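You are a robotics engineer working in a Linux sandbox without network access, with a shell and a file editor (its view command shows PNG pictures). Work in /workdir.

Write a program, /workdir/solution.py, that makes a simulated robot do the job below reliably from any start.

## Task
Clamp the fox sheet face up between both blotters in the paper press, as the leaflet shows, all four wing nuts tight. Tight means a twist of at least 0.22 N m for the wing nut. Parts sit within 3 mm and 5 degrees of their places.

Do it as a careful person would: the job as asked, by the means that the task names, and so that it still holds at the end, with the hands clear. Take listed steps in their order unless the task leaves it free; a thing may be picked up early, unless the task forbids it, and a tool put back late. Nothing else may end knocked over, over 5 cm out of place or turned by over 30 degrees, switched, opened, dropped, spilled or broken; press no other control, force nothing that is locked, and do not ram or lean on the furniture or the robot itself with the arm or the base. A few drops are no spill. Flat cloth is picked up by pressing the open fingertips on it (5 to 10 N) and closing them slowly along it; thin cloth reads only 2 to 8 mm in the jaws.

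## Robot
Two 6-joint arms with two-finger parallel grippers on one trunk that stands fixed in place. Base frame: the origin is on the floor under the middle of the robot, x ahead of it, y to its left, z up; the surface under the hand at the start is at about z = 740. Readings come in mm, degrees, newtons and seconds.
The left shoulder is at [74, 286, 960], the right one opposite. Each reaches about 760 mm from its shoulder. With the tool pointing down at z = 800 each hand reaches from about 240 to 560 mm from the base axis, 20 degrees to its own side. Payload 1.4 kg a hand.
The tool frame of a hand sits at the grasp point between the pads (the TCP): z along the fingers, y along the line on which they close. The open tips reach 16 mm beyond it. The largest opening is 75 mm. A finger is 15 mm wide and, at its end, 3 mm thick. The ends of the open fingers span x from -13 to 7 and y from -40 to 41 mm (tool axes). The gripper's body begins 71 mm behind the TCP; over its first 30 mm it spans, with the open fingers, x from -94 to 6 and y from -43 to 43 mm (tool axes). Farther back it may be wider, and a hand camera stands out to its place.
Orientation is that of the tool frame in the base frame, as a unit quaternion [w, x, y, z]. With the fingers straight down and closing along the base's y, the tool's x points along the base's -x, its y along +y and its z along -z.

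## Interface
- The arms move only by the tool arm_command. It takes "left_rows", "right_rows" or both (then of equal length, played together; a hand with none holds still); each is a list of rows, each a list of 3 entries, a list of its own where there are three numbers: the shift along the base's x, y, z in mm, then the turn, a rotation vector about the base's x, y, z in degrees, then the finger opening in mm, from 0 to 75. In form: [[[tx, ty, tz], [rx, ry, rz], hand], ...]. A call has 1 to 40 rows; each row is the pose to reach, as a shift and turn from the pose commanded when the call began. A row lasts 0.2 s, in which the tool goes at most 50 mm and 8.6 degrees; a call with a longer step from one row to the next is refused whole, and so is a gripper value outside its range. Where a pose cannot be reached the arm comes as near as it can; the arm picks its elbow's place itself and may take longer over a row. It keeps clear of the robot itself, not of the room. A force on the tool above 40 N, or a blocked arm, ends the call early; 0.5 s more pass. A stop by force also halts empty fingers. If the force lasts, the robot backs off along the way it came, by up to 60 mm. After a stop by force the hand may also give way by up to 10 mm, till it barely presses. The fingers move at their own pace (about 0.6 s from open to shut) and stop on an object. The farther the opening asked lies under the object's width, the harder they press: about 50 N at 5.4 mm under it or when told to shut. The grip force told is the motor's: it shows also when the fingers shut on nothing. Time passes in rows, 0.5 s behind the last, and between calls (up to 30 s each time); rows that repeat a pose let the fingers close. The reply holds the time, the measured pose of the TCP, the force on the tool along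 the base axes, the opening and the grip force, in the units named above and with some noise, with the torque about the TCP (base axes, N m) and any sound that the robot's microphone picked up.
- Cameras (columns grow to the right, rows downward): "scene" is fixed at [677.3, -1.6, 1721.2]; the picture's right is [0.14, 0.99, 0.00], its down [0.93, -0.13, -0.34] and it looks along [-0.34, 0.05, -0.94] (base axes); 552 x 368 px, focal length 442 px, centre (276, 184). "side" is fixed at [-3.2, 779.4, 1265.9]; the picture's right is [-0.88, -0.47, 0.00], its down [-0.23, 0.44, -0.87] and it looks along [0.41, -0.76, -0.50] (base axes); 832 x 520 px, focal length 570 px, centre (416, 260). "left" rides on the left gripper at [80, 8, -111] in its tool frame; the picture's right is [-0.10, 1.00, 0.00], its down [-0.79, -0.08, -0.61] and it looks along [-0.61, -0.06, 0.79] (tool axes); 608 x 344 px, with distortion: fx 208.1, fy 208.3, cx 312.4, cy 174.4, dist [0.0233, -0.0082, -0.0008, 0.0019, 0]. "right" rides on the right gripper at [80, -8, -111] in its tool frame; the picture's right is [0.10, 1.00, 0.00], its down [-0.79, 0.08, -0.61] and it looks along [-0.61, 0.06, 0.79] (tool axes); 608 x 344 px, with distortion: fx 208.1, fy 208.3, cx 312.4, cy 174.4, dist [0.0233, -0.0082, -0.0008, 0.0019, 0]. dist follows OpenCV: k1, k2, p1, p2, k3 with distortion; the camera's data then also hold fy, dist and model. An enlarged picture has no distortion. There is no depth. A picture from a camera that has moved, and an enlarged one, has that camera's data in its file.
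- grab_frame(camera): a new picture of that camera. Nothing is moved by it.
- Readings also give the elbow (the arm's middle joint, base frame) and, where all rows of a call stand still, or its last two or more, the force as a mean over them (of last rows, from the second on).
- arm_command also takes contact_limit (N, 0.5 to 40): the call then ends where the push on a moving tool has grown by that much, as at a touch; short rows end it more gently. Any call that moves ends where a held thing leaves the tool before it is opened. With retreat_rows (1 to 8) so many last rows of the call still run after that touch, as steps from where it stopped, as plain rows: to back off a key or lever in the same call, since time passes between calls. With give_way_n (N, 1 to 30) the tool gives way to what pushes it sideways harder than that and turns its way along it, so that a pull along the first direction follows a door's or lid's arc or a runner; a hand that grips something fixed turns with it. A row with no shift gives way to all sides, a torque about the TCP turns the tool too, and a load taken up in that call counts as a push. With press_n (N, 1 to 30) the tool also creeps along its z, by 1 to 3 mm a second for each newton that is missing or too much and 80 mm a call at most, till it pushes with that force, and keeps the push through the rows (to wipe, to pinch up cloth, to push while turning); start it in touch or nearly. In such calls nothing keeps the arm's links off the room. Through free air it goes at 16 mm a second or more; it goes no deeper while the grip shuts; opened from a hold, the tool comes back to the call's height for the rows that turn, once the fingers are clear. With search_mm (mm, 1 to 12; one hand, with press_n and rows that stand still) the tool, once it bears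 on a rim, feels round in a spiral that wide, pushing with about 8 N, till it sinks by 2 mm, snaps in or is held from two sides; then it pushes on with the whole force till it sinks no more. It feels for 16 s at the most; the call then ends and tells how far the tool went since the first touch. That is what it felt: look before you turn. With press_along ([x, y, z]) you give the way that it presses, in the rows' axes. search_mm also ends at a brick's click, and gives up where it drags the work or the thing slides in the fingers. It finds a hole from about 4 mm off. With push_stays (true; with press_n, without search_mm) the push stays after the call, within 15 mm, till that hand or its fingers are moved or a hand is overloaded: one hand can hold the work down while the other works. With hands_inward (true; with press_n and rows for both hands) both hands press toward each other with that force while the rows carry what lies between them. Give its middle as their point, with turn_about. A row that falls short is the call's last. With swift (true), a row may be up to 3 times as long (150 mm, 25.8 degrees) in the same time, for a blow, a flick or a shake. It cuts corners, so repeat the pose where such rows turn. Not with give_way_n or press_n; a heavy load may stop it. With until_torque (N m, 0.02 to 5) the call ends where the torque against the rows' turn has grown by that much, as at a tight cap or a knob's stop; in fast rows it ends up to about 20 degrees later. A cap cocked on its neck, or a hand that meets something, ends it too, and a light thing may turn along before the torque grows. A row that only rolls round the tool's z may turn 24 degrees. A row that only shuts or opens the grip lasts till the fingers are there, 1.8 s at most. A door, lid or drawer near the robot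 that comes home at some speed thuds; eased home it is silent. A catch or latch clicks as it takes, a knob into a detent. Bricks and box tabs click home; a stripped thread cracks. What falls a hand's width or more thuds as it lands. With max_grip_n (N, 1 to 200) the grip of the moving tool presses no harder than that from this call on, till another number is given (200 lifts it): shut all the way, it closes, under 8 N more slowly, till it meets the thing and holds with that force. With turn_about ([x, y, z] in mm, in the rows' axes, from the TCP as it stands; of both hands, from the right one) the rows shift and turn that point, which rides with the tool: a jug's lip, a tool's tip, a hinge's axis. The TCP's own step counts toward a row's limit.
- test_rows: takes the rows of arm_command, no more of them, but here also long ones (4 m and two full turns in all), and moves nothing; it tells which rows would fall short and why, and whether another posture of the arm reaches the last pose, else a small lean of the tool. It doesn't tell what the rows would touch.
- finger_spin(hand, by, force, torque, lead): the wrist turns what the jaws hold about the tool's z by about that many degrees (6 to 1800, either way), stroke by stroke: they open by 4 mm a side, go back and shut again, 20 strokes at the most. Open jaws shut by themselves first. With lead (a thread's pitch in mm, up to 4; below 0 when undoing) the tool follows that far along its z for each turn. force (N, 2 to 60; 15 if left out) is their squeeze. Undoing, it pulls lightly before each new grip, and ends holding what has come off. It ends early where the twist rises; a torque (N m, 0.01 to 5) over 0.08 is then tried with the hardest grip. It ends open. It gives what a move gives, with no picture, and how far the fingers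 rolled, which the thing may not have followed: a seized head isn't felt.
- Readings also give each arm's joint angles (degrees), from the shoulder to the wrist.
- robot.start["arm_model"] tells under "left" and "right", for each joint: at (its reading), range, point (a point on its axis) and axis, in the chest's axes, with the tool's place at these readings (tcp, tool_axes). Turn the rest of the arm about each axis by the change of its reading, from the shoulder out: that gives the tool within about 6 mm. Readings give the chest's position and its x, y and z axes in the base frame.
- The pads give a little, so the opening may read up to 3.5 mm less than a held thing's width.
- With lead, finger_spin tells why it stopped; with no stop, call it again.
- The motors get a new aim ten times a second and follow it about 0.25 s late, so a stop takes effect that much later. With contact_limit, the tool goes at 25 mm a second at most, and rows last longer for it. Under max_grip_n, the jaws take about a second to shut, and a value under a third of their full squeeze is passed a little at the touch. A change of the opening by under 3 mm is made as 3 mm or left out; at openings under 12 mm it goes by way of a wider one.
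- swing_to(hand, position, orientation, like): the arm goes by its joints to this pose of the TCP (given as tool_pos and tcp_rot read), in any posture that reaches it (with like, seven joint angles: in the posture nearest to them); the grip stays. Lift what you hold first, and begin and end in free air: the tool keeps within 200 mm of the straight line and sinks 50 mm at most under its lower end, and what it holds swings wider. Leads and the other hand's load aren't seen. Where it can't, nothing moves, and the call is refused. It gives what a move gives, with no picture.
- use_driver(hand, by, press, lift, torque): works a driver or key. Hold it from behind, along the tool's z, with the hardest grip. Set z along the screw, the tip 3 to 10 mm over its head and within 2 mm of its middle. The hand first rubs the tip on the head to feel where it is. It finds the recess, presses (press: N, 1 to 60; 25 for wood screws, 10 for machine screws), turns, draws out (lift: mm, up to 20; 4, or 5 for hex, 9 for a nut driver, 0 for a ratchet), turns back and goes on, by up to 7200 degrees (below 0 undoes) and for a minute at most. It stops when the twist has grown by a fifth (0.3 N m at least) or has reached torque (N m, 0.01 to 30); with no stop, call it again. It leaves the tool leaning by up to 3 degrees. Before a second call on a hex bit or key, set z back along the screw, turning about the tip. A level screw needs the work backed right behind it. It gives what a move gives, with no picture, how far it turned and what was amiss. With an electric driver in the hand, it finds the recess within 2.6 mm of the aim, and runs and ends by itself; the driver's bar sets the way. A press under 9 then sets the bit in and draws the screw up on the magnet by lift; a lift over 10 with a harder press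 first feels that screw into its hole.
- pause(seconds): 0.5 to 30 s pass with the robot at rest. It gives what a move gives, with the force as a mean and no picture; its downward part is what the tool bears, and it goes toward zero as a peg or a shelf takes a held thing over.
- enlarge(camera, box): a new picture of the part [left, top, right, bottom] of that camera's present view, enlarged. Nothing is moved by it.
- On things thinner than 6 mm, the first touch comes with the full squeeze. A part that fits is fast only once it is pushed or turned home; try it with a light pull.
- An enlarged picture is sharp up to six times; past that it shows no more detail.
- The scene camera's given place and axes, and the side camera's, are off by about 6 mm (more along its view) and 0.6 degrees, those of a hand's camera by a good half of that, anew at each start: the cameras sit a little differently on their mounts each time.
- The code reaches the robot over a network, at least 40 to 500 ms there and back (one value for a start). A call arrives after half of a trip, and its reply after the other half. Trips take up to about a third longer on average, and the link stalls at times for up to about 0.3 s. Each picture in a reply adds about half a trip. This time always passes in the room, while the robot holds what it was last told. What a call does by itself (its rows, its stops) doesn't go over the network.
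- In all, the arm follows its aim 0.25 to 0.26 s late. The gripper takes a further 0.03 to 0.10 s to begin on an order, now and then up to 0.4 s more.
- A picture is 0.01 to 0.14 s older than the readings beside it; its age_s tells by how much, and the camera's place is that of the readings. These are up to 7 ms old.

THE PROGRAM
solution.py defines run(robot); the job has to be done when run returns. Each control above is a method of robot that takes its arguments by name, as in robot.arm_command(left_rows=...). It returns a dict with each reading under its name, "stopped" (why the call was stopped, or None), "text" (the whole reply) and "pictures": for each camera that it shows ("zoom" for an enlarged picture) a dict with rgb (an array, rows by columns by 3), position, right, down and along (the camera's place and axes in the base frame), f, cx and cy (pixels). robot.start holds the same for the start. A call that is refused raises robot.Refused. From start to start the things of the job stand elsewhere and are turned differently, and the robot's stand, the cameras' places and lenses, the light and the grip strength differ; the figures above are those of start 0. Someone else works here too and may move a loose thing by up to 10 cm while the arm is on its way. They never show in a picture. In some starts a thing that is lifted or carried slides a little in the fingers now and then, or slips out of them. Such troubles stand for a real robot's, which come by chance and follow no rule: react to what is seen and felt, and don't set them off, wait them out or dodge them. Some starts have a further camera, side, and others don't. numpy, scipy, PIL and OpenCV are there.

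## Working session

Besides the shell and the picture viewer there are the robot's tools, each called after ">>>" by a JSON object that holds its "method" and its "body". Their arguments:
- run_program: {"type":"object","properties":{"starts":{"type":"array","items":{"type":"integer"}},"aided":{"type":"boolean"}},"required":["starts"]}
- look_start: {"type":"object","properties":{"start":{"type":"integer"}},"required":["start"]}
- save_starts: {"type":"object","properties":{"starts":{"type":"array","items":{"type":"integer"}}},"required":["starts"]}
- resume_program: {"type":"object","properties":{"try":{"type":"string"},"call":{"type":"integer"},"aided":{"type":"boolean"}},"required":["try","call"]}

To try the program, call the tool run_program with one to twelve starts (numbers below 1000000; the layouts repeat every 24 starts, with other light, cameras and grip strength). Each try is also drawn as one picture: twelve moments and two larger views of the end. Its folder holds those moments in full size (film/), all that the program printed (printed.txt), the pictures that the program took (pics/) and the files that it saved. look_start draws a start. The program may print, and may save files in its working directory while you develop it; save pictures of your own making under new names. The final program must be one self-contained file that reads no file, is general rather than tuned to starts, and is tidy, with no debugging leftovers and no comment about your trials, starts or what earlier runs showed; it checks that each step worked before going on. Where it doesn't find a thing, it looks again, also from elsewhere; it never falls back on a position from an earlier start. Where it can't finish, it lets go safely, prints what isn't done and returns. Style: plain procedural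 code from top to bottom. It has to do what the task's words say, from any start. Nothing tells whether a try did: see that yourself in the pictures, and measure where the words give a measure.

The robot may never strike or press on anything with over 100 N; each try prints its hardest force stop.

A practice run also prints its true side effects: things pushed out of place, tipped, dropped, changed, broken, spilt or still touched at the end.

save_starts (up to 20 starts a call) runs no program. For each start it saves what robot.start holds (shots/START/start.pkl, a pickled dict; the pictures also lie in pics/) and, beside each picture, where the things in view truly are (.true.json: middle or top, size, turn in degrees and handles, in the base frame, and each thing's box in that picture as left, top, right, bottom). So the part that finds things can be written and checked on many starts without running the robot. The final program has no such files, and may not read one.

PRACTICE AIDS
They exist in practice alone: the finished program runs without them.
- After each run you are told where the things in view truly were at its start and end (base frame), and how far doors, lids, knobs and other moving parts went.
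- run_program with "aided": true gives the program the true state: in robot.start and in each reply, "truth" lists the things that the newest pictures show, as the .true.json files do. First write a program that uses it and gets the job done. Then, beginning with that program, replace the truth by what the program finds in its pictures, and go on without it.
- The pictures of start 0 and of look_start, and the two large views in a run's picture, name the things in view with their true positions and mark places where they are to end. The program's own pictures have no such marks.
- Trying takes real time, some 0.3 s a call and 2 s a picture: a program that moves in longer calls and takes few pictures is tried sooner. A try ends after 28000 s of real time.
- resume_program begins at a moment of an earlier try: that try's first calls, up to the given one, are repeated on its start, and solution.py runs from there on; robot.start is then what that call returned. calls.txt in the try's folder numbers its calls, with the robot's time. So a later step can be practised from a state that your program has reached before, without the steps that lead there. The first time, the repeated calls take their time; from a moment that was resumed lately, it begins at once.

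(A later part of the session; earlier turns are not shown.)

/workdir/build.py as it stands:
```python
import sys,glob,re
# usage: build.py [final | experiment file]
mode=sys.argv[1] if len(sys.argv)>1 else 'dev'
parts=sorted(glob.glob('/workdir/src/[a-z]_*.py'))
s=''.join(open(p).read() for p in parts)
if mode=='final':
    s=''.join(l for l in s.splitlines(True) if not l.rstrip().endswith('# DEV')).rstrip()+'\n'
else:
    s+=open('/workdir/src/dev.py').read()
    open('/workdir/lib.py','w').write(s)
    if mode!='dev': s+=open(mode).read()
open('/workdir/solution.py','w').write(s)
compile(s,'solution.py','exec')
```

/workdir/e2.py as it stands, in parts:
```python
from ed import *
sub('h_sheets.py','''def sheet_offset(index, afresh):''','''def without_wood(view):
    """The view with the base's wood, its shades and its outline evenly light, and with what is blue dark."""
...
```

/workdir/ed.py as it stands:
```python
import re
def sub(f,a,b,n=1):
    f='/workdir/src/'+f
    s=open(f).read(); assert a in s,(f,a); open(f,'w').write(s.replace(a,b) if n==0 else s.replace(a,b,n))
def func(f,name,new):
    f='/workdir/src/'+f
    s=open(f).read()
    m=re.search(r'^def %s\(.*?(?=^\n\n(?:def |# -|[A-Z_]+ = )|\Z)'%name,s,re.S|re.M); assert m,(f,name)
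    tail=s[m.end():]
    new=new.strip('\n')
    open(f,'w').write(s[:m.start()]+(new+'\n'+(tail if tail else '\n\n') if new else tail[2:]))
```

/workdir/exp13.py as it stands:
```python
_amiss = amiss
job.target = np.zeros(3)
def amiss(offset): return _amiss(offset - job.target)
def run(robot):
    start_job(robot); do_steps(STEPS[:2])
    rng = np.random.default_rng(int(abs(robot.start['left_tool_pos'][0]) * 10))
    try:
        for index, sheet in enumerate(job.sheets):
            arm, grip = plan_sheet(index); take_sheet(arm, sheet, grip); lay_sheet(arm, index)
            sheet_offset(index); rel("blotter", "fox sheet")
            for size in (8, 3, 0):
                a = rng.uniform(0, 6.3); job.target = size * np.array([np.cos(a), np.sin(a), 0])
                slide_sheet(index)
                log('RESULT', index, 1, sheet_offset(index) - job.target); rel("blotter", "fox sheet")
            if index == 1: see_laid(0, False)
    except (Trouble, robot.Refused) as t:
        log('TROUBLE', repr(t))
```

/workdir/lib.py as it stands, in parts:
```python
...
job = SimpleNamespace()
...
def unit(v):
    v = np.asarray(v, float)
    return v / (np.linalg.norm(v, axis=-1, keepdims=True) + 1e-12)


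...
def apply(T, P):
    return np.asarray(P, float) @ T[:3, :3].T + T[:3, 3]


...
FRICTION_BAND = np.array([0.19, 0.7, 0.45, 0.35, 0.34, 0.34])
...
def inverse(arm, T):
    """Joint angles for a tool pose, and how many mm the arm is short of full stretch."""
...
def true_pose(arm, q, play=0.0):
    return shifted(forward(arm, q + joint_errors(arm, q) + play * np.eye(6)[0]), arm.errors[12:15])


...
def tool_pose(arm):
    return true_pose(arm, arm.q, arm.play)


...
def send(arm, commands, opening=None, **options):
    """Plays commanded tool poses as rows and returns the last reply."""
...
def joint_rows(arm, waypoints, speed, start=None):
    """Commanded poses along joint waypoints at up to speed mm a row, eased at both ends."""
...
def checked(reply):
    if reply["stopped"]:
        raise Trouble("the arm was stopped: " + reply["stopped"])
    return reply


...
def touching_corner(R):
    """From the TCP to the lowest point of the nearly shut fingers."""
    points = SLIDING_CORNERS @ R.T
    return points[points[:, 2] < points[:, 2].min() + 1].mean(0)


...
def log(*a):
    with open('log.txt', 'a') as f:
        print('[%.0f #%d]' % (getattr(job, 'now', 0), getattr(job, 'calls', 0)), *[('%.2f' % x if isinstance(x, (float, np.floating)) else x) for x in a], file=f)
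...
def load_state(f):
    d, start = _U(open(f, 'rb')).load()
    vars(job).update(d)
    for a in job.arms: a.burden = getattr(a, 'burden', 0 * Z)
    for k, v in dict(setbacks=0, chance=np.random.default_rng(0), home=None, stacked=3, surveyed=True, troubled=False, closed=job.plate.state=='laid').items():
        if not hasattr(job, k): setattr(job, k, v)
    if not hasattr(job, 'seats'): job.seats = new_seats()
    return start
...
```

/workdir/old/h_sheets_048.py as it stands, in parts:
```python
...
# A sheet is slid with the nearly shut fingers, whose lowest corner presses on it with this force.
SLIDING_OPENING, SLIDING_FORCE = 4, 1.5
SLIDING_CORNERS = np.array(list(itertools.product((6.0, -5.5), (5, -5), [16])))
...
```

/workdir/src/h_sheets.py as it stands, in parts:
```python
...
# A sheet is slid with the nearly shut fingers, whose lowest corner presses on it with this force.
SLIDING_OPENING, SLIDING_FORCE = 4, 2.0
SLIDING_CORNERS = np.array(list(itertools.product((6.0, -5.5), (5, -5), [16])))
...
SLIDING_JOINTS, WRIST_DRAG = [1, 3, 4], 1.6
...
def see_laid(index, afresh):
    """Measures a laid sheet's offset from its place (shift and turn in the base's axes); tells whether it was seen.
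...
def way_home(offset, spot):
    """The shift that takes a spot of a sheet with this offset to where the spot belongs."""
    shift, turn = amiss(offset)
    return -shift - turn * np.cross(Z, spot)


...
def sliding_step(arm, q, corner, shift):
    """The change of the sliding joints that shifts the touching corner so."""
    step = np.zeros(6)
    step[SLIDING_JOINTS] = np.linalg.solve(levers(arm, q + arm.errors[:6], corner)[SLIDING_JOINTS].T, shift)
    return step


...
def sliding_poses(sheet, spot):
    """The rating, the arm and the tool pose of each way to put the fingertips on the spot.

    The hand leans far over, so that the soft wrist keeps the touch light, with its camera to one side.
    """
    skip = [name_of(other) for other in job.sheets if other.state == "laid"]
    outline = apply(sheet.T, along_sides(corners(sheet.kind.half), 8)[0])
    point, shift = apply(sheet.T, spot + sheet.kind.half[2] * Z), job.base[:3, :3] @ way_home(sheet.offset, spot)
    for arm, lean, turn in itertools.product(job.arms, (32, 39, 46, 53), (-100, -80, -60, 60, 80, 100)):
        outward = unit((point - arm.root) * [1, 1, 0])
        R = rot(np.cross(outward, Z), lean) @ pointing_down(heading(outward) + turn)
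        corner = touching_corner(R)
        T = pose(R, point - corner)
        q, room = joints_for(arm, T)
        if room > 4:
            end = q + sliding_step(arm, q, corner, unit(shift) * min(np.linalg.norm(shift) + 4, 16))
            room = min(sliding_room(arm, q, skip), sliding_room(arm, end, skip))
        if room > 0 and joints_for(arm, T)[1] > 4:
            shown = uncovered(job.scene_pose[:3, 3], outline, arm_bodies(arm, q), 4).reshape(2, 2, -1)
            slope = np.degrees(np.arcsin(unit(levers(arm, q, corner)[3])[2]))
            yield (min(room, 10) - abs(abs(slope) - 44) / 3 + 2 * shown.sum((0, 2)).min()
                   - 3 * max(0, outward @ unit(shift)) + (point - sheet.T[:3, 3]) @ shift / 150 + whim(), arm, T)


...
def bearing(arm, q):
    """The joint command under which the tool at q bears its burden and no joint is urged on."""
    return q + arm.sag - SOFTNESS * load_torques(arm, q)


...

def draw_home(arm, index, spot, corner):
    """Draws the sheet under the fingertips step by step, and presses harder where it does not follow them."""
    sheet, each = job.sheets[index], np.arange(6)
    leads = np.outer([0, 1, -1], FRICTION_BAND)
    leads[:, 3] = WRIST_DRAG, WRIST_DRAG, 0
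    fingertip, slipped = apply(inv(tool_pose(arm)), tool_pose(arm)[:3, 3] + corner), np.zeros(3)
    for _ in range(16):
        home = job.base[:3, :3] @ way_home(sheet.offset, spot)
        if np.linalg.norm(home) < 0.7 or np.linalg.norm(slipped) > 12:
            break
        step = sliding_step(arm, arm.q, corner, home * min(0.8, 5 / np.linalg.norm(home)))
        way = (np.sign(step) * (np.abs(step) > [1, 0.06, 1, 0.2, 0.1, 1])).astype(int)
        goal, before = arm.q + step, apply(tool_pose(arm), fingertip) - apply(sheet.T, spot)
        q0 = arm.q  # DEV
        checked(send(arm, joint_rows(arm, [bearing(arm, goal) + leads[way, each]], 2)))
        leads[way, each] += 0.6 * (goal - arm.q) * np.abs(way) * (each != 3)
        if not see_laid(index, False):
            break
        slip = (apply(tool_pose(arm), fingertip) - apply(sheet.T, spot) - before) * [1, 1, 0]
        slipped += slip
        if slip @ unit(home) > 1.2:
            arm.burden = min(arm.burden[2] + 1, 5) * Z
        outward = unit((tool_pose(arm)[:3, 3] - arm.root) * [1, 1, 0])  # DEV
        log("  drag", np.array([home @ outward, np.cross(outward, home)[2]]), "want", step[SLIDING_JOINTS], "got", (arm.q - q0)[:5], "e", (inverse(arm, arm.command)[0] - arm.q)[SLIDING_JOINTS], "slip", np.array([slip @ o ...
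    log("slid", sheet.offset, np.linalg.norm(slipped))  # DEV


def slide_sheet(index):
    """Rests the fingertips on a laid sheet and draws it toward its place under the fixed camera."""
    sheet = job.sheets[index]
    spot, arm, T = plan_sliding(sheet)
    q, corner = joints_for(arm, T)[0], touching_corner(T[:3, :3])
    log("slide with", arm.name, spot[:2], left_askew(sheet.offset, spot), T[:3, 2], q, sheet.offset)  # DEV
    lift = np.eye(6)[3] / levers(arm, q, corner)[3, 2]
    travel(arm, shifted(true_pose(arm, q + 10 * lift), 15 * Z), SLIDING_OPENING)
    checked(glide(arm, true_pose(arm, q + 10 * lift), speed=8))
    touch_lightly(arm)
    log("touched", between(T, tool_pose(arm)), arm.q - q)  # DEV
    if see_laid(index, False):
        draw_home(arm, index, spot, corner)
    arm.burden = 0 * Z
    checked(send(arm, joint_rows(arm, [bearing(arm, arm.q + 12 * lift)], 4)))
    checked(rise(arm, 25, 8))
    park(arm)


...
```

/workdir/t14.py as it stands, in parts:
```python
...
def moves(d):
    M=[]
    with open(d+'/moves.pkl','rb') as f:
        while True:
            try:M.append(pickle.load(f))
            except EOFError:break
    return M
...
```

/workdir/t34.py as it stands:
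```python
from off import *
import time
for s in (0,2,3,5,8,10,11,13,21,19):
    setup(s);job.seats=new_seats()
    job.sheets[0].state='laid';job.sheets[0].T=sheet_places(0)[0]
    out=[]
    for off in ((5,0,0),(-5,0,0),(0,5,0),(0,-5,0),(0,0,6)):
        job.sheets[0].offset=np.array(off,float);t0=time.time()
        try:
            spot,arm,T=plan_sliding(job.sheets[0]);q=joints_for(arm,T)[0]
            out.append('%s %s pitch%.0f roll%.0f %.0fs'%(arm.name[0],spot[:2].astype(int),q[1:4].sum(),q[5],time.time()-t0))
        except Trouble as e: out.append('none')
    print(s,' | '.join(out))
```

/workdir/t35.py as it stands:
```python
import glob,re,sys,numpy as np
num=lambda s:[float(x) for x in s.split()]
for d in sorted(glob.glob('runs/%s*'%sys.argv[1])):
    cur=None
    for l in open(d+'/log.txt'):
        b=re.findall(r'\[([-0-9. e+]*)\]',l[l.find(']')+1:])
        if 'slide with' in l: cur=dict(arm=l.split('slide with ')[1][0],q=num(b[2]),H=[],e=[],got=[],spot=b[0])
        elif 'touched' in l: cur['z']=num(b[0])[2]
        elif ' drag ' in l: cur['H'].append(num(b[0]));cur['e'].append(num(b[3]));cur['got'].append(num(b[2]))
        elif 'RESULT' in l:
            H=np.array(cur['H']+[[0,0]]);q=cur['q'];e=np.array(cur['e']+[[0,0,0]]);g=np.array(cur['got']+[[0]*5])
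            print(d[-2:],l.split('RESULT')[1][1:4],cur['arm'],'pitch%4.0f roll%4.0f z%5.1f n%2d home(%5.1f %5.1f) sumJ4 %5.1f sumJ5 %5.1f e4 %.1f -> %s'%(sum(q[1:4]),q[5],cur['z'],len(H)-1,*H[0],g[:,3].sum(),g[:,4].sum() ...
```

View /workdir/pics/m.png

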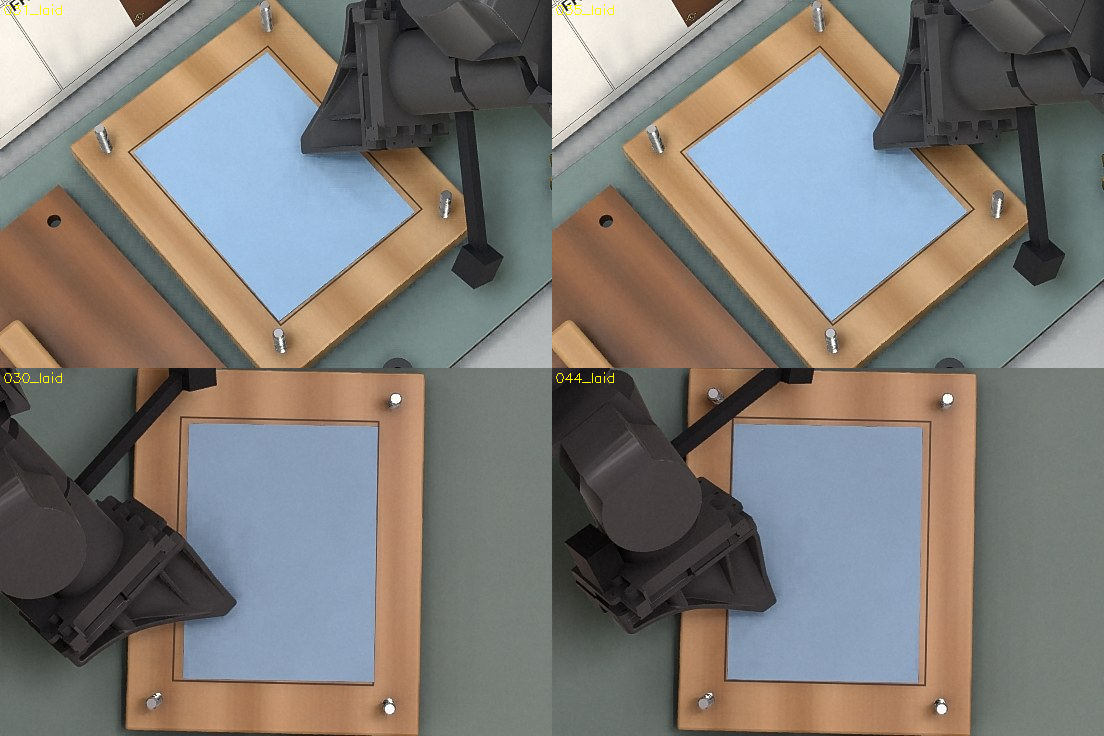

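```bash
cd /workdir && cat > e3.py <<'EOF'
from ed import *
f='h_sheets.py'
sub(f,"(32, 39, 46, 53), (-100, -80, -60, 60, 80, 100))","(28, 34, 40, 46, 52), (-105, -92, -80, 80, 92, 105))")
sub(f,"abs(abs(slope) - 44) / 3","abs(abs(slope) - 50) / 3")
sub(f,"SLIDING_OPENING, SLIDING_FORCE = 4, 2.0","SLIDING_OPENING, SLIDING_FORCE = 4, 1.5")
func(f,'draw_home','''def draw_home(arm, index, spot, corner):
    """Draws the sheet under the fingertips step by step, and presses harder where it does not follow them."""
    sheet, each, goal = job.sheets[index], np.arange(6), arm.q.copy()
    leads = np.outer([0, 1, -1], FRICTION_BAND)
    leads[:, 3] = WRIST_DRAG, WRIST_DRAG, 0
    fingertip, slipped, least = tool_pose(arm)[:3, :3].T @ corner, 0 * Z, 1.5
    for _ in range(20):
        home = job.base[:3, :3] @ way_home(sheet.offset, spot)
        if np.linalg.norm(home) < 0.7 or np.linalg.norm(slipped) > 12:
            break
        step = sliding_step(arm, arm.q, corner, unit(home) * np.clip(0.8 * np.linalg.norm(home), least, 5))
        way = (np.sign(step) * (np.abs(step) > [1, 0.06, 1, 0.2, 0.1, 1])).astype(int)
        goal[SLIDING_JOINTS] = (arm.q + step)[SLIDING_JOINTS]
        tip_was, spot_was = apply(tool_pose(arm), fingertip), apply(sheet.T, spot)
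        q0 = arm.q  # DEV
        checked(send(arm, joint_rows(arm, [bearing(arm, goal) + leads[way, each]], 2)))
        leads[way, each] += 0.6 * (goal - arm.q) * np.abs(way) * (each != 3)
        if not see_laid(index, False):
            break
        followed = apply(sheet.T, spot) - spot_was
        slip = (apply(tool_pose(arm), fingertip) - tip_was - followed) * [1, 1, 0]
        slipped, least = slipped + slip, 1.5 * (np.linalg.norm(followed) < 0.3)
        if slip @ unit(home) > 1.2 and np.linalg.norm(slipped) > 3:
            arm.burden = min(arm.burden[2] + 1, 4.5) * Z
        outward = unit((tool_pose(arm)[:3, 3] - arm.root) * [1, 1, 0])  # DEV
        log("  drag", np.array([home @ outward, np.cross(outward, home)[2]]), "want", step[SLIDING_JOINTS], "got", (arm.q - q0)[:5], "e", (inverse(arm, arm.command)[0] - arm.q)[SLIDING_JOINTS], "slip", np.array([slip @ outward, np.cross(outward, slip)[2]]), arm.burden[2])  # DEV
    log("slid", sheet.offset, np.linalg.norm(slipped), arm.burden[2])  # DEV
''')
sub(f,'''    arm.burden = 0 * Z
    checked(send(arm, joint_rows(arm, [bearing(arm, arm.q + 12 * lift)], 4)))
''','''    checked(send(arm, joint_rows(arm, [bearing(arm, arm.q)], 4)))
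    arm.burden = 0 * Z
    checked(send(arm, joint_rows(arm, [bearing(arm, arm.q + 12 * lift)], 4)))
''')
EOF
python3 e3.py && python3 build.py exp13.py && sed -i "s/elif 'RESULT' in l:/elif ' slid ' in l: cur['slid']=l.split('] ')[-1].strip()\n        elif 'RESULT' in l:/; s/np.round(num(b\[0\]),1)))/np.round(num(b[0]),1)),cur.get('slid'))/" t35.py && sed -i 's/for s in (0,2,3,5,8,10,11,13,21,19):/for s in (3,10,11,13):/' t34.py && time python3 t34.py 2>&1 | cut -c1-220
```

```text
3 l [-50   0] pitch-52 roll-75 3s | r [0 0] pitch-52 roll-77 3s | r [  0 -34] pitch-52 roll-77 3s | l [ 0 34] pitch-40 roll-101 3s | r [ 50 -34] pitch-52 roll-77 3s
10 l [-50   0] pitch-52 roll-75 2s | r [0 0] pitch-52 roll-77 2s | r [  0 -34] pitch-52 roll-77 2s | r [  0 -34] pitch-52 roll-77 2s | l [-50  34] pitch-52 roll-75 2s
11 r [-50   0] pitch-52 roll75 3s | r [-50   0] pitch-52 roll75 3s | r [  0 -34] pitch-52 roll-75 3s | r [  0 -34] pitch-52 roll-75 3s | r [ 50 -34] pitch-52 roll-76 3s
13 l [-50   0] pitch-52 roll-74 4s | l [-50   0] pitch-52 roll-74 3s | r [  0 -34] pitch-52 roll-76 3s | l [ 0 34] pitch-40 roll73 3s | l [-50 -17] pitch-52 roll-74 3s
real	1m0.847s
user	1m0.945s
sys	0m0.040s
```

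```bash
cd /workdir && python3 - <<'EOF'
from ed import *
sub('h_sheets.py',"abs(abs(slope) - 50) / 3","abs(abs(slope) - 38) / 2")
EOF
python3 build.py exp13.py && time python3 t34.py 2>&1 | cut -c1-220
```

```text
3 l [-50   0] pitch-34 roll74 3s | l [-50   0] pitch-34 roll74 3s | r [  0 -34] pitch-40 roll76 3s | l [ 0 34] pitch-34 roll-100 3s | l [-50 -34] pitch-40 roll74 3s
10 r [-50   0] pitch-34 roll-102 2s | r [-25   0] pitch-40 roll-102 2s | r [  0 -34] pitch-46 roll-77 2s | r [  0 -34] pitch-46 roll-77 2s | r [-50 -34] pitch-34 roll-76 2s
11 r [-50   0] pitch-40 roll86 4s | r [50  0] pitch-40 roll87 4s | r [  0 -34] pitch-46 roll-75 4s | r [  0 -34] pitch-46 roll-75 4s | r [ 50 -34] pitch-46 roll-75 4s
13 l [-50   0] pitch-46 roll-73 4s | l [-50   0] pitch-46 roll-73 4s | r [  0 -34] pitch-40 roll-87 4s | l [ 0 34] pitch-40 roll86 4s | l [-50 -17] pitch-46 roll-73 4s
real	1m5.391s
user	1m5.180s
sys	0m0.057s
```

>>> {"method": "run_program", "body": {"starts": [61,67,50,58,55,69], "aided": true}}

```text
start 61: the program ran to its end; ended at 568 s after 445 calls; force stops 0; side effects: none; picture: runs/050_start61/film.png
truly, at the start (base frame, mm): press base middle [458.0, 100.0, 776.0], turned -90.0 degrees; blotter middle [483.0, -158.0, 815.0], turned 90.0 degrees; fox sheet middle [483.0, -111.0, 805.0], turned -90.0 degrees; blotter middle [483.0, -208.0, 815.0], turned 90.0 degrees; press plate middle [473.0, 355.0, 767.0], turned -90.0 degrees; spacer washer middle [306.0, 54.0, 752.0], turned -90.0 degrees; spacer washer middle [275.0, 499.0, 749.0], turned -2.0 degrees; spacer washer middle [285.0, 427.0, 752.0], turned -39.0 degrees; spacer washer middle [474.0, 229.0, 752.0], turned 137.0 degrees; wing nut middle [337.0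, -82.0, 756.0], turned 178.0 degrees; wing nut middle [343.0, -129.0, 756.0], turned -36.0 degrees; wing nut middle [326.0, -184.0, 758.0], turned -170.0 degrees; wing nut middle [326.0, -246.0, 758.0], turned -155.0 degrees; press drawing board middle [438.0, 100.0, 744.0], turned -90.0 degrees; sheet holder middle [483.0, -160.0, 762.0], turned -90.0 degrees; leaflet middle [730.0, 183.0, 873.0], turned -92.0 degrees
truly, at the end (base frame, mm): press base middle [458.0, 100.0, 776.0], turned -90.0 degrees; blotter middle [458.0, 101.0, 771.0], turned -92.0 degrees; fox sheet middle [457.0, 100.0, 772.0], turned -92.0 degrees; blotter middle [458.0, 100.0, 774.0], turned -90.0 degrees; press plate middle [473.0, 355.0, 767.0], turned -90.0 degrees; spacer washer middle [306.0, 54.0, 752.0], turned -90.0 degrees; spacer washer middle [274.0, 498.0, 749.0], turned -5.0 degrees; spacer washer middle [285.0, 427.0, 752.0], turned -39.0 degrees; spacer washer middle [474.0, 229.0, 752.0], turned 137.0 degrees; wing nut middle [339.0, -82.0, 756.0], turned 178.0 degrees; wing nut middle [346.0, -130.0, 756.0], turned -35.0 degrees; wing nut middle [326.0, -184.0, 758.0], turned -170.0 degrees; wing nut middle [326.0, -246.0, 758.0], turned -155.0 degrees; folded shirt middle [403.0, -645.0, 771.0], turned -89.0 degrees; folded shirt middle [413.0, -641.0, 750.0], turned -91.0 degrees

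start 67: the program ran to its end; ended at 283 s after 226 calls; force stops 0; side effects: none; picture: runs/050_start67/film.png
truly, at the start (base frame, mm): press base middle [458.0, 50.0, 776.0], turned -90.0 degrees; blotter middle [483.0, -208.0, 815.0], turned 90.0 degrees; fox sheet middle [483.0, -161.0, 805.0], turned -90.0 degrees; blotter middle [483.0, -258.0, 815.0], turned 90.0 degrees; press plate middle [519.0, 295.0, 767.0], turned 2.0 degrees; spacer washer middle [386.0, 428.0, 752.0], turned 63.0 degrees; spacer washer middle [303.0, 426.0, 752.0], turned 31.0 degrees; spacer washer middle [341.0, 184.0, 752.0], turned -142.0 degrees; spacer washer middle [275.0, 193.0, 750.0], turned 136.0 degrees; wing nut middle [326.0, -110.0, 758.0], turned 160.0 degrees; wing nut middle [326.0, -172.0, 758.0], turned 175.0 degrees; wing nut middle [326.0, -234.0, 758.0], turned -170.0 degrees; wing nut middle [312.0, -315.0, 756.0], turned -179.0 degrees; sheet holder middle [483.0, -210.0, 762.0], turned -90.0 degrees; press drawing board middle [438.0, 50.0, 744.0], turned -90.0 degrees
truly, at the end (base frame, mm): press base middle [458.0, 50.0, 776.0], turned -90.0 degrees; blotter middle [458.0, 50.0, 771.0], turned -90.0 degrees; fox sheet middle [457.0, 51.0, 772.0], turned -91.0 degrees; blotter middle [483.0, -257.0, 815.0], turned 90.0 degrees; press plate middle [519.0, 295.0, 767.0], turned 2.0 degrees; spacer washer middle [386.0, 428.0, 752.0], turned 63.0 degrees; spacer washer middle [303.0, 426.0, 752.0], turned 31.0 degrees; spacer washer middle [341.0, 184.0, 752.0], turned -142.0 degrees; spacer washer middle [274.0, 193.0, 750.0], turned 137.0 degrees; wing nut middle [326.0, -110.0, 758.0], turned 160.0 degrees; wing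 nut middle [326.0, -172.0, 758.0], turned 175.0 degrees; wing nut middle [326.0, -234.0, 758.0], turned -170.0 degrees; wing nut middle [314.0, -315.0, 756.0], turned -179.0 degrees; press drawing board middle [438.0, 50.0, 744.0], turned -90.0 degrees; leaflet middle [748.0, 42.0, 873.0], turned -87.0 degrees; sheet holder middle [483.0, -209.0, 762.0], turned -90.0 degrees

start 50: the program ran to its end; ended at 155 s after 105 calls; force stops 0; side effects: press blotter1 is still touched; picture: runs/050_start50/film.png
truly, at the start (base frame, mm): press base middle [508.0, 200.0, 776.0], turned -90.0 degrees; blotter middle [533.0, -58.0, 815.0], turned 90.0 degrees; fox sheet middle [533.0, -11.0, 805.0], turned -90.0 degrees; blotter middle [533.0, -108.0, 815.0], turned 90.0 degrees; press plate middle [539.0, 542.0, 767.0], turned 0.0 degrees; spacer washer middle [341.0, 211.0, 752.0], turned 87.0 degrees; spacer washer middle [355.0, 321.0, 752.0], turned -81.0 degrees; spacer washer middle [375.0, 427.0, 752.0], turned 71.0 degrees; spacer washer middle [332.0, 544.0, 752.0], turned -70.0 degrees; wing nut middle [377.0, 20.0, 756.0], turned 148.0 degrees; wing nut middle [376.0, -22.0, 758.0], turned 175.0 degrees; wing nut middle [369.0, -100.0, 756.0], turned 14.0 degrees; wing nut middle [376.0, -146.0, 758.0], turned -155.0 degrees; press drawing board middle [488.0, 200.0, 744.0], turned -90.0 degrees; sheet holder middle [533.0, -60.0, 762.0], turned -90.0 degrees
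truly, at the end (base frame, mm): press base middle [508.0, 200.0, 776.0], turned -90.0 degrees; blotter middle [509.0, 214.0, 771.0], turned -92.0 degrees; fox sheet middle [533.0, -13.0, 805.0], turned -90.0 degrees; blotter middle [533.0, -113.0, 815.0], turned -89.0 degrees; press plate middle [539.0, 542.0, 767.0], turned 0.0 degrees; spacer washer middle [341.0, 211.0, 752.0], turned 87.0 degrees; spacer washer middle [355.0, 321.0, 752.0], turned -81.0 degrees; spacer washer middle [375.0, 427.0, 752.0], turned 71.0 degrees; spacer washer middle [332.0, 544.0, 752.0], turned -70.0 degrees; wing nut middle [379.0, 19.0, 756.0], turned 148.0 degrees; wing nut middle [376.0, -22.0, 758.0], turned 175.0 degrees; wing nut middle [372.0, -100.0, 756.0], turned 13.0 degrees; wing nut middle [376.0, -146.0, 758.0], turned -155.0 degrees; press drawing board middle [488.0, 200.0, 744.0], turned -90.0 degrees; sheet holder middle [533.0, -62.0, 762.0], turned -89.0 degrees; leaflet middle [786.0, 219.0, 873.0], turned -89.0 degrees

start 58: the program ran to its end; ended at 528 s after 416 calls; force stops 0; side effects: none; picture: runs/050_start58/film.png
truly, at the start (base frame, mm): press base middle [558.0, 200.0, 776.0], turned -90.0 degrees; blotter middle [583.0, -58.0, 815.0], turned 90.0 degrees; fox sheet middle [583.0, -11.0, 805.0], turned -90.0 degrees; blotter middle [583.0, -108.0, 815.0], turned 90.0 degrees; press plate middle [507.0, 597.0, 767.0], turned -2.0 degrees; spacer washer middle [435.0, 426.0, 752.0], turned 26.0 degrees; spacer washer middle [407.0, 242.0, 752.0], turned 39.0 degrees; spacer washer middle [372.0, 381.0, 749.0], turned -172.0 degrees; spacer washer middle [372.0, 491.0, 749.0], turned 144.0 degrees; wing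 nut middle [425.0, 49.0, 756.0], turned -112.0 degrees; wing nut middle [426.0, -22.0, 758.0], turned 175.0 degrees; wing nut middle [426.0, -84.0, 758.0], turned -170.0 degrees; wing nut middle [426.0, -146.0, 758.0], turned -155.0 degrees; folded shirt middle [503.0, -544.0, 771.0], turned -89.0 degrees; folded shirt middle [513.0, -540.0, 750.0], turned -91.0 degrees; press drawing board middle [538.0, 200.0, 744.0], turned -90.0 degrees
truly, at the end (base frame, mm): press base middle [558.0, 200.0, 776.0], turned -90.0 degrees; blotter middle [559.0, 200.0, 771.0], turned -90.0 degrees; fox sheet middle [558.0, 200.0, 772.0], turned -90.0 degrees; blotter middle [559.0, 200.0, 774.0], turned -89.0 degrees; press plate middle [507.0, 598.0, 767.0], turned -2.0 degrees; spacer washer middle [435.0, 426.0, 752.0], turned 26.0 degrees; spacer washer middle [407.0, 242.0, 752.0], turned 39.0 degrees; spacer washer middle [372.0, 381.0, 749.0], turned -172.0 degrees; spacer washer middle [371.0, 491.0, 749.0], turned 144.0 degrees; wing nut middle [425.0, 51.0, 756.0], turned -112.0 degrees; wing nut middle [426.0, -22.0, 758.0], turned 175.0 degrees; wing nut middle [426.0, -84.0, 758.0], turned -170.0 degrees; wing nut middle [426.0, -146.0, 758.0], turned -155.0 degrees

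start 55: the program ran to its end; ended at 595 s after 463 calls; force stops 0; side effects: none; picture: runs/050_start55/film.png
truly, at the start (base frame, mm): press base middle [508.0, 100.0, 776.0], turned -90.0 degrees; blotter middle [533.0, -158.0, 815.0], turned 90.0 degrees; fox sheet middle [533.0, -111.0, 805.0], turned -90.0 degrees; blotter middle [533.0, -208.0, 815.0], turned 90.0 degrees; press plate middle [523.0, 355.0, 767.0], turned -90.0 degrees; spacer washer middle [374.0, 312.0, 752.0], turned 1.0 degrees; spacer washer middle [324.0, 112.0, 750.0], turned 152.0 degrees; spacer washer middle [345.0, 413.0, 752.0], turned -150.0 degrees; spacer washer middle [440.0, 502.0, 749.0], turned 115.0 degrees; wing nut middle [376.0, -60.0, 758.0], turned 160.0 degrees; wing nut middle [376.0, -122.0, 758.0], turned 175.0 degrees; wing nut middle [365.0, -194.0, 756.0], turned -120.0 degrees; wing nut middle [364.0, -241.0, 756.0], turned -21.0 degrees; sheet holder middle [533.0, -160.0, 762.0], turned -90.0 degrees; press drawing board middle [488.0, 100.0, 744.0], turned -90.0 degrees
truly, at the end (base frame, mm): press base middle [508.0, 100.0, 776.0], turned -90.0 degrees; blotter middle [509.0, 101.0, 771.0], turned -91.0 degrees; fox sheet middle [507.0, 100.0, 772.0], turned -92.0 degrees; blotter middle [508.0, 100.0, 774.0], turned -91.0 degrees; press plate middle [523.0, 355.0, 767.0], turned -90.0 degrees; spacer washer middle [374.0, 312.0, 752.0], turned 1.0 degrees; spacer washer middle [324.0, 112.0, 750.0], turned 152.0 degrees; spacer washer middle [345.0, 413.0, 752.0], turned -150.0 degrees; spacer washer middle [440.0, 502.0, 748.0], turned 115.0 degrees; wing nut middle [376.0, -60.0, 758.0], turned 160.0 degrees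; wing nut middle [376.0, -122.0, 758.0], turned 175.0 degrees; wing nut middle [366.0, -192.0, 756.0], turned -120.0 degrees; wing nut middle [367.0, -241.0, 756.0], turned -21.0 degrees

start 69: the program ran to its end; ended at 810 s after 471 calls; force stops 0; side effects: none; picture: runs/050_start69/film.png
truly, at the start (base frame, mm): press base middle [558.0, 50.0, 776.0], turned -90.0 degrees; blotter middle [583.0, -208.0, 815.0], turned 90.0 degrees; fox sheet middle [583.0, -161.0, 805.0], turned -90.0 degrees; blotter middle [583.0, -258.0, 815.0], turned 90.0 degrees; press plate middle [540.0, 258.0, 767.0], turned 92.0 degrees; spacer washer middle [469.0, 450.0, 750.0], turned -118.0 degrees; spacer washer middle [396.0, 437.0, 752.0], turned 159.0 degrees; spacer washer middle [397.0, 74.0, 752.0], turned 99.0 degrees; spacer washer middle [530.0, 449.0, 750.0], turned -57.0 degrees; wing nut middle [426.0, -110.0, 758.0], turned 160.0 degrees; wing nut middle [425.0, -189.0, 756.0], turned 91.0 degrees; wing nut middle [426.0, -234.0, 758.0], turned -170.0 degrees; wing nut middle [426.0, -296.0, 758.0], turned -155.0 degrees; sheet holder middle [583.0, -210.0, 762.0], turned -90.0 degrees; press drawing board middle [538.0, 50.0, 744.0], turned -90.0 degrees
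truly, at the end (base frame, mm): press base middle [558.0, 50.0, 776.0], turned -90.0 degrees; blotter middle [558.0, 51.0, 771.0], turned -90.0 degrees; fox sheet middle [558.0, 51.0, 772.0], turned -90.0 degrees; blotter middle [558.0, 49.0, 774.0], turned -93.0 degrees; press plate middle [540.0, 258.0, 767.0], turned 92.0 degrees; spacer washer middle [469.0, 450.0, 749.0], turned -117.0 degrees; spacer washer middle [396.0, 437.0, 752.0], turned 159.0 degrees; spacer washer middle [397.0, 74.0, 752.0], turned 99.0 degrees; spacer washer middle [530.0, 450.0, 749.0], turned -62.0 degrees; wing nut middle [426.0, -110.0, 758.0], turned 160.0 degrees; wing nut middle [425.0, -191.0, 756.0], turned 91.0 degrees; wing nut middle [426.0, -234.0, 758.0], turned -170.0 degrees; wing nut middle [426.0, -296.0, 758.0], turned -155.0 degrees
```

```bash
cd /workdir; python3 t35.py 050 | cut -c1-140; tail -n 12 runs/050_start50/log.txt | cut -c1-220; tail -n 5 runs/050_start67/log.txt | cut -c1-220
```

```text
55 0 1 r pitch -37 roll-104 z  0.6 n11 home( -5.6   6.8) sumJ4   2.5 sumJ5   3.8 e4 2.7 -> [ 0.5  0.1 -0.8] 7.56 4.50
55 0 1 r pitch -37 roll -90 z  1.6 n10 home(  7.0  -7.6) sumJ4  -1.8 sumJ5  -3.2 e4 0.5 -> [ 0.3  0.4 -1.5] 1.59 1.50
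55 0 1 r pitch -37 roll-104 z  0.6 n 5 home( -2.9   1.7) sumJ4   1.5 sumJ5   0.5 e4 2.7 -> [ 1.   0.3 -1.4] 2.19 1.50
55 1 1 r pitch -43 roll -78 z  1.1 n11 home(  4.5 -13.4) sumJ4   0.3 sumJ5  -9.3 e4 3.9 -> [ 1.9  2.  -2.6] 6.55 3.50
55 1 1 l pitch -44 roll  73 z  5.7 n17 home( -2.4   2.5) sumJ4   5.1 sumJ5   3.0 e4 3.0 -> [ 0.2 -0.3 -2.4] 7.63 3.50
55 1 1 l pitch -38 roll -89 z  6.2 n 6 home( -2.7   2.2) sumJ4   1.5 sumJ5   0.7 e4 2.8 -> [-0.8 -0.2 -2.3] 1.04 1.50
55 2 1 r pitch -37 roll  99 z  1.7 n11 home( -2.7  -9.6) sumJ4   0.5 sumJ5  -3.7 e4 1.6 -> [ 0.6 -0.2 -2.7] 1.38 1.50
55 2 1 r pitch -37 roll  85 z  1.3 n17 home(  5.7   5.0) sumJ4  -1.9 sumJ5   1.1 e4 0.7 -> [ 0.5  1.1 -0.9] 0.71 1.50
55 2 1 r pitch -37 roll-104 z  1.2 n 5 home( -2.4   2.4) sumJ4   0.8 sumJ5   1.1 e4 2.8 -> [ 0.4  0.  -0.7] 1.65 1.50
58 0 1 l pitch -40 roll  77 z  8.1 n 7 home(  7.0  -3.2) sumJ4  -9.4 sumJ5  -2.8 e4 3.0 -> [ 0.3  0.4 -0. ] 7.47 3.50
58 0 1 l pitch -39 roll -85 z 12.8 n 3 home( -8.7   2.7) sumJ4   8.1 sumJ5   0.2 e4 3.3 -> [ 7.7 -3.8 -0. ] 14.86 4.50
58 0 1 l pitch -28 roll  76 z  5.8 n 8 home( -5.8   4.8) sumJ4   5.5 sumJ5   4.6 e4 4.0 -> [ 0.7 -0.6  0.3] 11.14 4.50
58 1 1 l pitch -39 roll -99 z 14.3 n 5 home( -9.3  -4.2) sumJ4  11.9 sumJ5  -3.0 e4 4.0 -> [ 0.1  0.2 -0.1] 10.35 3.50
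58 1 1 l pitch -40 roll  76 z  8.7 n 9 home(  7.7   4.4) sumJ4  -4.6 sumJ5   3.0 e4 2.4 -> [-0.1 -0.1 -0. ] 4.03 3.50
58 1 1 r pitch -41 roll -86 z  0.3 n11 home( -2.1  -1.7) sumJ4   1.3 sumJ5  -1.1 e4 1.1 -> [-0.4 -0.  -0.2] 0.98 1.50
58 2 1 r pitch -47 roll -86 z  1.1 n 7 home( -4.8  -4.1) sumJ4   5.8 sumJ5  -3.5 e4 3.8 -> [ 0.6 -0.2 -1.6] 7.60 2.50
58 2 1 l pitch -45 roll  77 z 10.2 n15 home( -2.5   9.9) sumJ4   3.0 sumJ5   2.5 e4 2.9 -> [-0.6 -0.1 -0.1] 2.84 1.50
58 2 1 r pitch -53 roll -75 z -0.1 n13 home(  0.3  -3.3) sumJ4  -0.4 sumJ5  -0.4 e4 1.8 -> [ 0.7 -0.2  1.3] 4.64 1.50
61 0 1 r pitch -38 roll -89 z -1.7 n10 home(  0.1   3.0) sumJ4  -0.2 sumJ5   4.4 e4 2.6 -> [-0.2 -0.6 -2.1] 7.98 3.50
61 0 1 r pitch -44 roll  74 z -1.6 n 8 home(  1.9  -7.3) sumJ4  -2.4 sumJ5  -6.0 e4 2.8 -> [ 0.5  0.8 -2.4] 6.19 3.50
61 0 1 l pitch -38 roll -88 z  2.8 n 7 home( -0.2   2.5) sumJ4   0.1 sumJ5   2.0 e4 2.7 -> [-0.7  0.9 -2. ] 2.69 1.50
61 1 1 l pitch -38 roll  85 z  3.0 n20 home( -5.0   3.7) sumJ4   3.5 sumJ5   2.0 e4 2.7 -> [-0.3  0.4 -1.5] 1.24 1.50
61 1 1 r pitch -44 roll  74 z -0.6 n 6 home(  2.9  -7.0) sumJ4  -2.0 sumJ5  -3.6 e4 1.0 -> [ 0.6 -0.1 -1.7] 1.65 1.50
61 1 1 r pitch -38 roll-102 z -2.4 n 4 home( -2.5  -1.4) sumJ4   1.5 sumJ5  -0.6 e4 2.9 -> [-0.8 -0.4 -1.7] 0.70 1.50
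61 2 1 l pitch -38 roll-101 z  3.3 n 6 home(  8.3  12.4) sumJ4  -4.8 sumJ5   4.7 e4 1.6 -> [ 0.3 -0.8  0.2] 1.27 1.50
61 2 1 r pitch -38 roll-102 z -2.0 n 4 home( -5.6  -3.9) sumJ4   2.4 sumJ5  -1.5 e4 2.8 -> [ 0.   0.5 -0.1] 0.94 1.50
61 2 1 r pitch -38 roll-102 z -2.3 n19 home( -1.9   2.4) sumJ4   0.5 sumJ5   1.3 e4 1.8 -> [-0.  -0.2 -0.3] 1.96 1.50
67 0 1 r pitch -43 roll -79 z -0.1 n 6 home( -4.2   7.7) sumJ4   2.3 sumJ5   4.1 e4 3.0 -> [-0.2 -0.3  0.4] 5.66 2.50
67 0 1 r pitch -31 roll-104 z -0.8 n14 home(  3.8  -4.7) sumJ4  -0.3 sumJ5  -2.4 e4 0.8 -> [-0.3 -0.3  0.2] 2.24 1.50
67 0 1 r pitch -43 roll -78 z -0.6 n 7 home(  3.4  -0.1) sumJ4  -1.4 sumJ5   0.1 e4 1.0 -> [0.1 0.4 0.4] 0.33 1.50
69 0 1 r pitch -37 roll -98 z -0.1 n 4 home( -8.7  -6.1) sumJ4   5.1 sumJ5  -3.1 e4 3.3 -> [ 2.5  9.1 -0. ] 15.05 4.50
69 0 1 r pitch -43 roll -72 z -0.8 n 7 home( -3.7  -0.9) sumJ4   5.4 sumJ5  -1.7 e4 3.8 -> [ 1.9  2.2 -0. ] 13.12 4.50
69 0 1 r pitch -37 roll -98 z  0.2 n18 home(  0.1  -1.6) sumJ4   1.4 sumJ5  -4.3 e4 2.9 -> [-0.2  0.3 -0. ] 7.41 1.50
69 1 1 r pitch -37 roll -84 z  0.4 n14 home( -4.0   6.2) sumJ4   1.6 sumJ5   2.3 e4 0.6 -> [-0.4  0.2 -0.1] 0.88 1.50
69 1 1 r pitch -37 roll -98 z  0.6 n12 home(  7.4  -8.8) sumJ4  -1.9 sumJ5  -3.4 e4 0.6 -> [-0.4 -0.1 -0.4] 2.43 1.50
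69 1 1 r pitch -37 roll -98 z  0.7 n 9 home( -1.3   2.3) sumJ4   0.8 sumJ5   1.8 e4 0.6 -> [-0.3 -0.  -0.3] 1.86 1.50
69 2 1 l pitch -43 roll  67 z  2.3 n 3 home( -6.3  -9.7) sumJ4   2.2 sumJ5  -2.7 e4 2.8 -> [ 0.8 -1.5 -3.2] 0.80 1.50
69 2 1 r pitch -43 roll -85 z  0.8 n 8 home( 10.9  -0.3) sumJ4  -4.0 sumJ5   0.5 e4 0.5 -> [-0.8  1.4 -3. ] 0.33 1.50
69 2 1 r pitch -37 roll -84 z  1.3 n16 home( -3.2  -1.2) sumJ4   2.7 sumJ5  -1.2 e4 1.4 -> [-0.1 -1.2 -2.9] 4.78 2.50
[109 #79] 025_held [-4.08 12.49 -4.75 -0.55 -0.    0.87] 1.00
[109 #80] 026_base [-0.16 -0.01 -0.    0.    0.   -0.04] 0.79
[115 #84] settle gave up [ 0.3   0.46  2.02  0.23 -0.07  0.22]
[115 #85] 027_held [ 1.74 -0.76  0.    1.11 -0.06  0.14] 0.99
[118 #86] touch [ 1.34 -0.41  5.54  0.27 -0.05 -0.22] [-0.9 -1.4  0.2]
[124 #89] regain right False [-1.31 -0.17 -4.84 -0.41  0.29 -0.04]
[130 #91] rough [ 1.15 14.45 -2.  ]
[130 #91] 028_laid 0 [ 1.45 13.6  -1.58] 0.99 120
[130 #92] TRUE [508.0, 200.0] -90.00 [('otter', [1.0, 14.0, -5.0], -2.0, 0), ('otter', [25.0, -313.0, 39.0], 1.0, 89)]
[130 #92] slide with right [-25. -34.] 0.52 [ 0.43  0.48 -0.77] [ 45.4   58.88 -20.1  -84.91   1.64 -79.77] [ 1.45 13.6  -1.58]
[136 #93] regain right False [ 0.43  0.87 -2.61  0.55  0.16  0.1 ]
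[155 #105] TROUBLE Trouble('the fingertips did not get down on the sheet')
[262 #212] 067_laid 1 [-0.45  1.   -1.02] 0.97 120
[262 #213] TRUE [458.0, 50.0] -90.00 [('otter', [0.0, 0.0, -5.0], 0.0, 0), ('sheet', [-1.0, 1.0, -4.0], -1.0, 0)]
[262 #213] slide with right [ 50. -17.] 0.10 [ 0.38  0.28 -0.88] [  32.08   47.94   -1.15  -77.49    3.68 -104.51] [-0.45  1.   -1.02]
[268 #214] regain right False [ 0.03  0.94 -2.25  0.6  -0.01 -0.01]
[283 #226] TROUBLE Trouble('the fingertips did not get down on the sheet')
```

```bash
cd /workdir && cat > t36.py <<'EOF'
from off import *
import sys,pickle
d=sys.argv[1]; load_state(d+'/state_cal.pkl')
M=[]
f=open(d+'/moves.pkl','rb')
while True:
    try: M.append(pickle.load(f))
    except EOFError: break
for m in M[-int(sys.argv[2]):]:
    arm=[a for a in job.arms if a.name==m[0]][0]
    T=true_pose(arm,m[2]); c=touching_corner(T[:3,:3])
    print(m[0][0],len(m[1]),'q',m[2],'cmd-q',m[1][-1]-m[2],'tip',T[:3,3]+c,'F',m[4])
EOF
python3 t36.py runs/050_start50 12; python3 t36.py runs/050_start67 12
```

```text
r 30 q [ 45.64  56.78 -20.52 -86.51   1.71 -79.8 ] cmd-q [-0.05  0.95  0.21 -0.05 -0.01 -0.15] tip [502.12 199.35 802.25] F [-0.4 -1.4  1.4]
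r 5 q [ 45.31  58.38 -20.28 -88.29   1.71 -79.8 ] cmd-q [-0.29  1.    0.35 -0.38  0.04  0.  ] tip [505.09 197.21 788.32] F [ 0.2 -0.3  0.7]
r 3 q [ 45.35  58.39 -19.9  -87.9    1.81 -79.8 ] cmd-q [-0.09  0.54 -0.09  1.05 -0.19  0.24] tip [502.1  195.3  784.58] F [0.4 0.2 0. ]
r 3 q [ 45.38  58.43 -19.91 -86.91   1.79 -79.8 ] cmd-q [-0.09  0.52  0.31  0.44 -0.06  0.23] tip [499.52 193.09 781.58] F [-0.4  0.1 -0.7]
r 3 q [ 45.38  58.4  -19.82 -86.32   1.79 -79.8 ] cmd-q [-0.06  0.57  0.2   0.8  -0.1   0.23] tip [497.74 191.34 779.57] F [0.4 0.7 0.5]
r 2 q [ 45.39  58.43 -19.81 -85.71   1.89 -79.8 ] cmd-q [-0.07  0.52  0.27  0.78 -0.2   0.22] tip [495.74 190.02 777.69] F [0.1 0.6 0.5]
r 2 q [ 45.36  58.44 -19.77 -85.19   1.89 -79.8 ] cmd-q [-0.03  0.52  0.25  0.84 -0.1   0.22] tip [494.5  188.33 775.86] F [1.2 0.3 0.1]
r 2 q [ 45.39  58.44 -19.78 -84.5    1.89 -79.8 ] cmd-q [-0.08  0.54  0.3   0.66 -0.11  0.22] tip [492.61 186.86 774.18] F [0.2 0.  0.3]
r 2 q [ 45.39  58.45 -19.75 -83.94   1.88 -79.81] cmd-q [-0.06  0.54  0.24  0.78 -0.1   0.22] tip [491.11 185.29 772.48] F [-0.2 -0.1 -0.6]
r 2 q [ 45.39  58.42 -19.64 -83.31   1.91 -79.8 ] cmd-q [-0.07  0.56  0.17  0.69 -0.14  0.21] tip [488.97 183.41 770.46] F [ 0.5 -0.7  0.2]
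r 3 q [ 45.37  58.44 -19.64 -82.62   1.99 -79.8 ] cmd-q [-0.03  0.51  0.28  0.61 -0.21  0.21] tip [487.13 181.58 768.62] F [-0.7 -0.2 -0.7]
r 2 q [ 45.38  58.47 -19.62 -82.31   2.   -79.8 ] cmd-q [-0.07  0.5   0.25  0.97 -0.12  0.2 ] tip [486.09 180.74 767.44] F [0.4 0.5 0.9]
r 27 q [  31.94   45.84   -1.7   -79.61    3.7  -104.1 ] cmd-q [ 0.2   0.74  0.25 -0.31  0.01 -0.39] tip [536.96  44.9  800.76] F [ 0.6 -0.2  0.1]
r 3 q [  32.03   47.82   -1.49  -81.9     3.61 -104.3 ] cmd-q [ 0.25  0.59  0.6  -0.39  0.08 -0.53] tip [537.92  46.26 786.28] F [0.2 0.  0.7]
r 3 q [  31.88   47.76   -1.37  -81.49    3.59 -104.2 ] cmd-q [ 0.06  0.5   0.11  0.7  -0.32  0.12] tip [537.01  43.85 785.06] F [0.2 0.7 0.3]
r 2 q [  31.88   47.81   -1.13  -81.02    3.59 -104.2 ] cmd-q [-0.09  0.38  0.    0.64 -0.34  0.23] tip [534.2   42.05 782.05] F [-1.1 -0.3  0.5]
r 3 q [  31.79   47.81   -1.1   -80.72    3.58 -104.2 ] cmd-q [-0.01  0.42  0.21  0.78 -0.33  0.22] tip [533.62  40.64 781.15] F [0.6 0.4 0. ]
r 2 q [  31.72   47.79   -0.99  -80.51    3.6  -104.2 ] cmd-q [-0.03  0.45  0.11  0.86 -0.36  0.21] tip [532.73  39.38 780.17] F [ 1.   0.3 -0.7]
r 2 q [  31.71   47.78   -0.92  -80.21    3.6  -104.2 ] cmd-q [-0.08  0.43  0.17  0.77 -0.35  0.22] tip [531.51  38.52 779.17] F [-0.3 -0.3  0.7]
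r 2 q [  31.65   47.82   -0.76  -80.04    3.68 -104.21] cmd-q [-0.03  0.38  0.06  0.88 -0.42  0.22] tip [530.19  37.24 777.45] F [-0.1  0.7  0.9]
r 2 q [  31.66   47.81   -0.7   -79.8     3.69 -104.2 ] cmd-q [-0.11  0.43  0.17  0.8  -0.36  0.2 ] tip [529.03  36.7  776.67] F [-0.2 -0.1  0.4]
r 2 q [  31.67   47.81   -0.64  -79.63    3.68 -104.21] cmd-q [-0.1   0.42  0.17  0.86 -0.35  0.22] tip [528.11  36.22 775.92] F [0.2 0.3 0.3]
r 2 q [  31.67   47.82   -0.63  -79.33    3.68 -104.21] cmd-q [-0.09  0.41  0.22  0.72 -0.35  0.21] tip [527.1   35.55 775.16] F [0.7 0.2 0.8]
r 2 q [  31.65   47.78   -0.47  -79.18    3.69 -104.2 ] cmd-q [-0.08  0.46  0.06  0.87 -0.36  0.2 ] tip [525.96  34.64 774.27] F [0.2 0.3 0.4]
```

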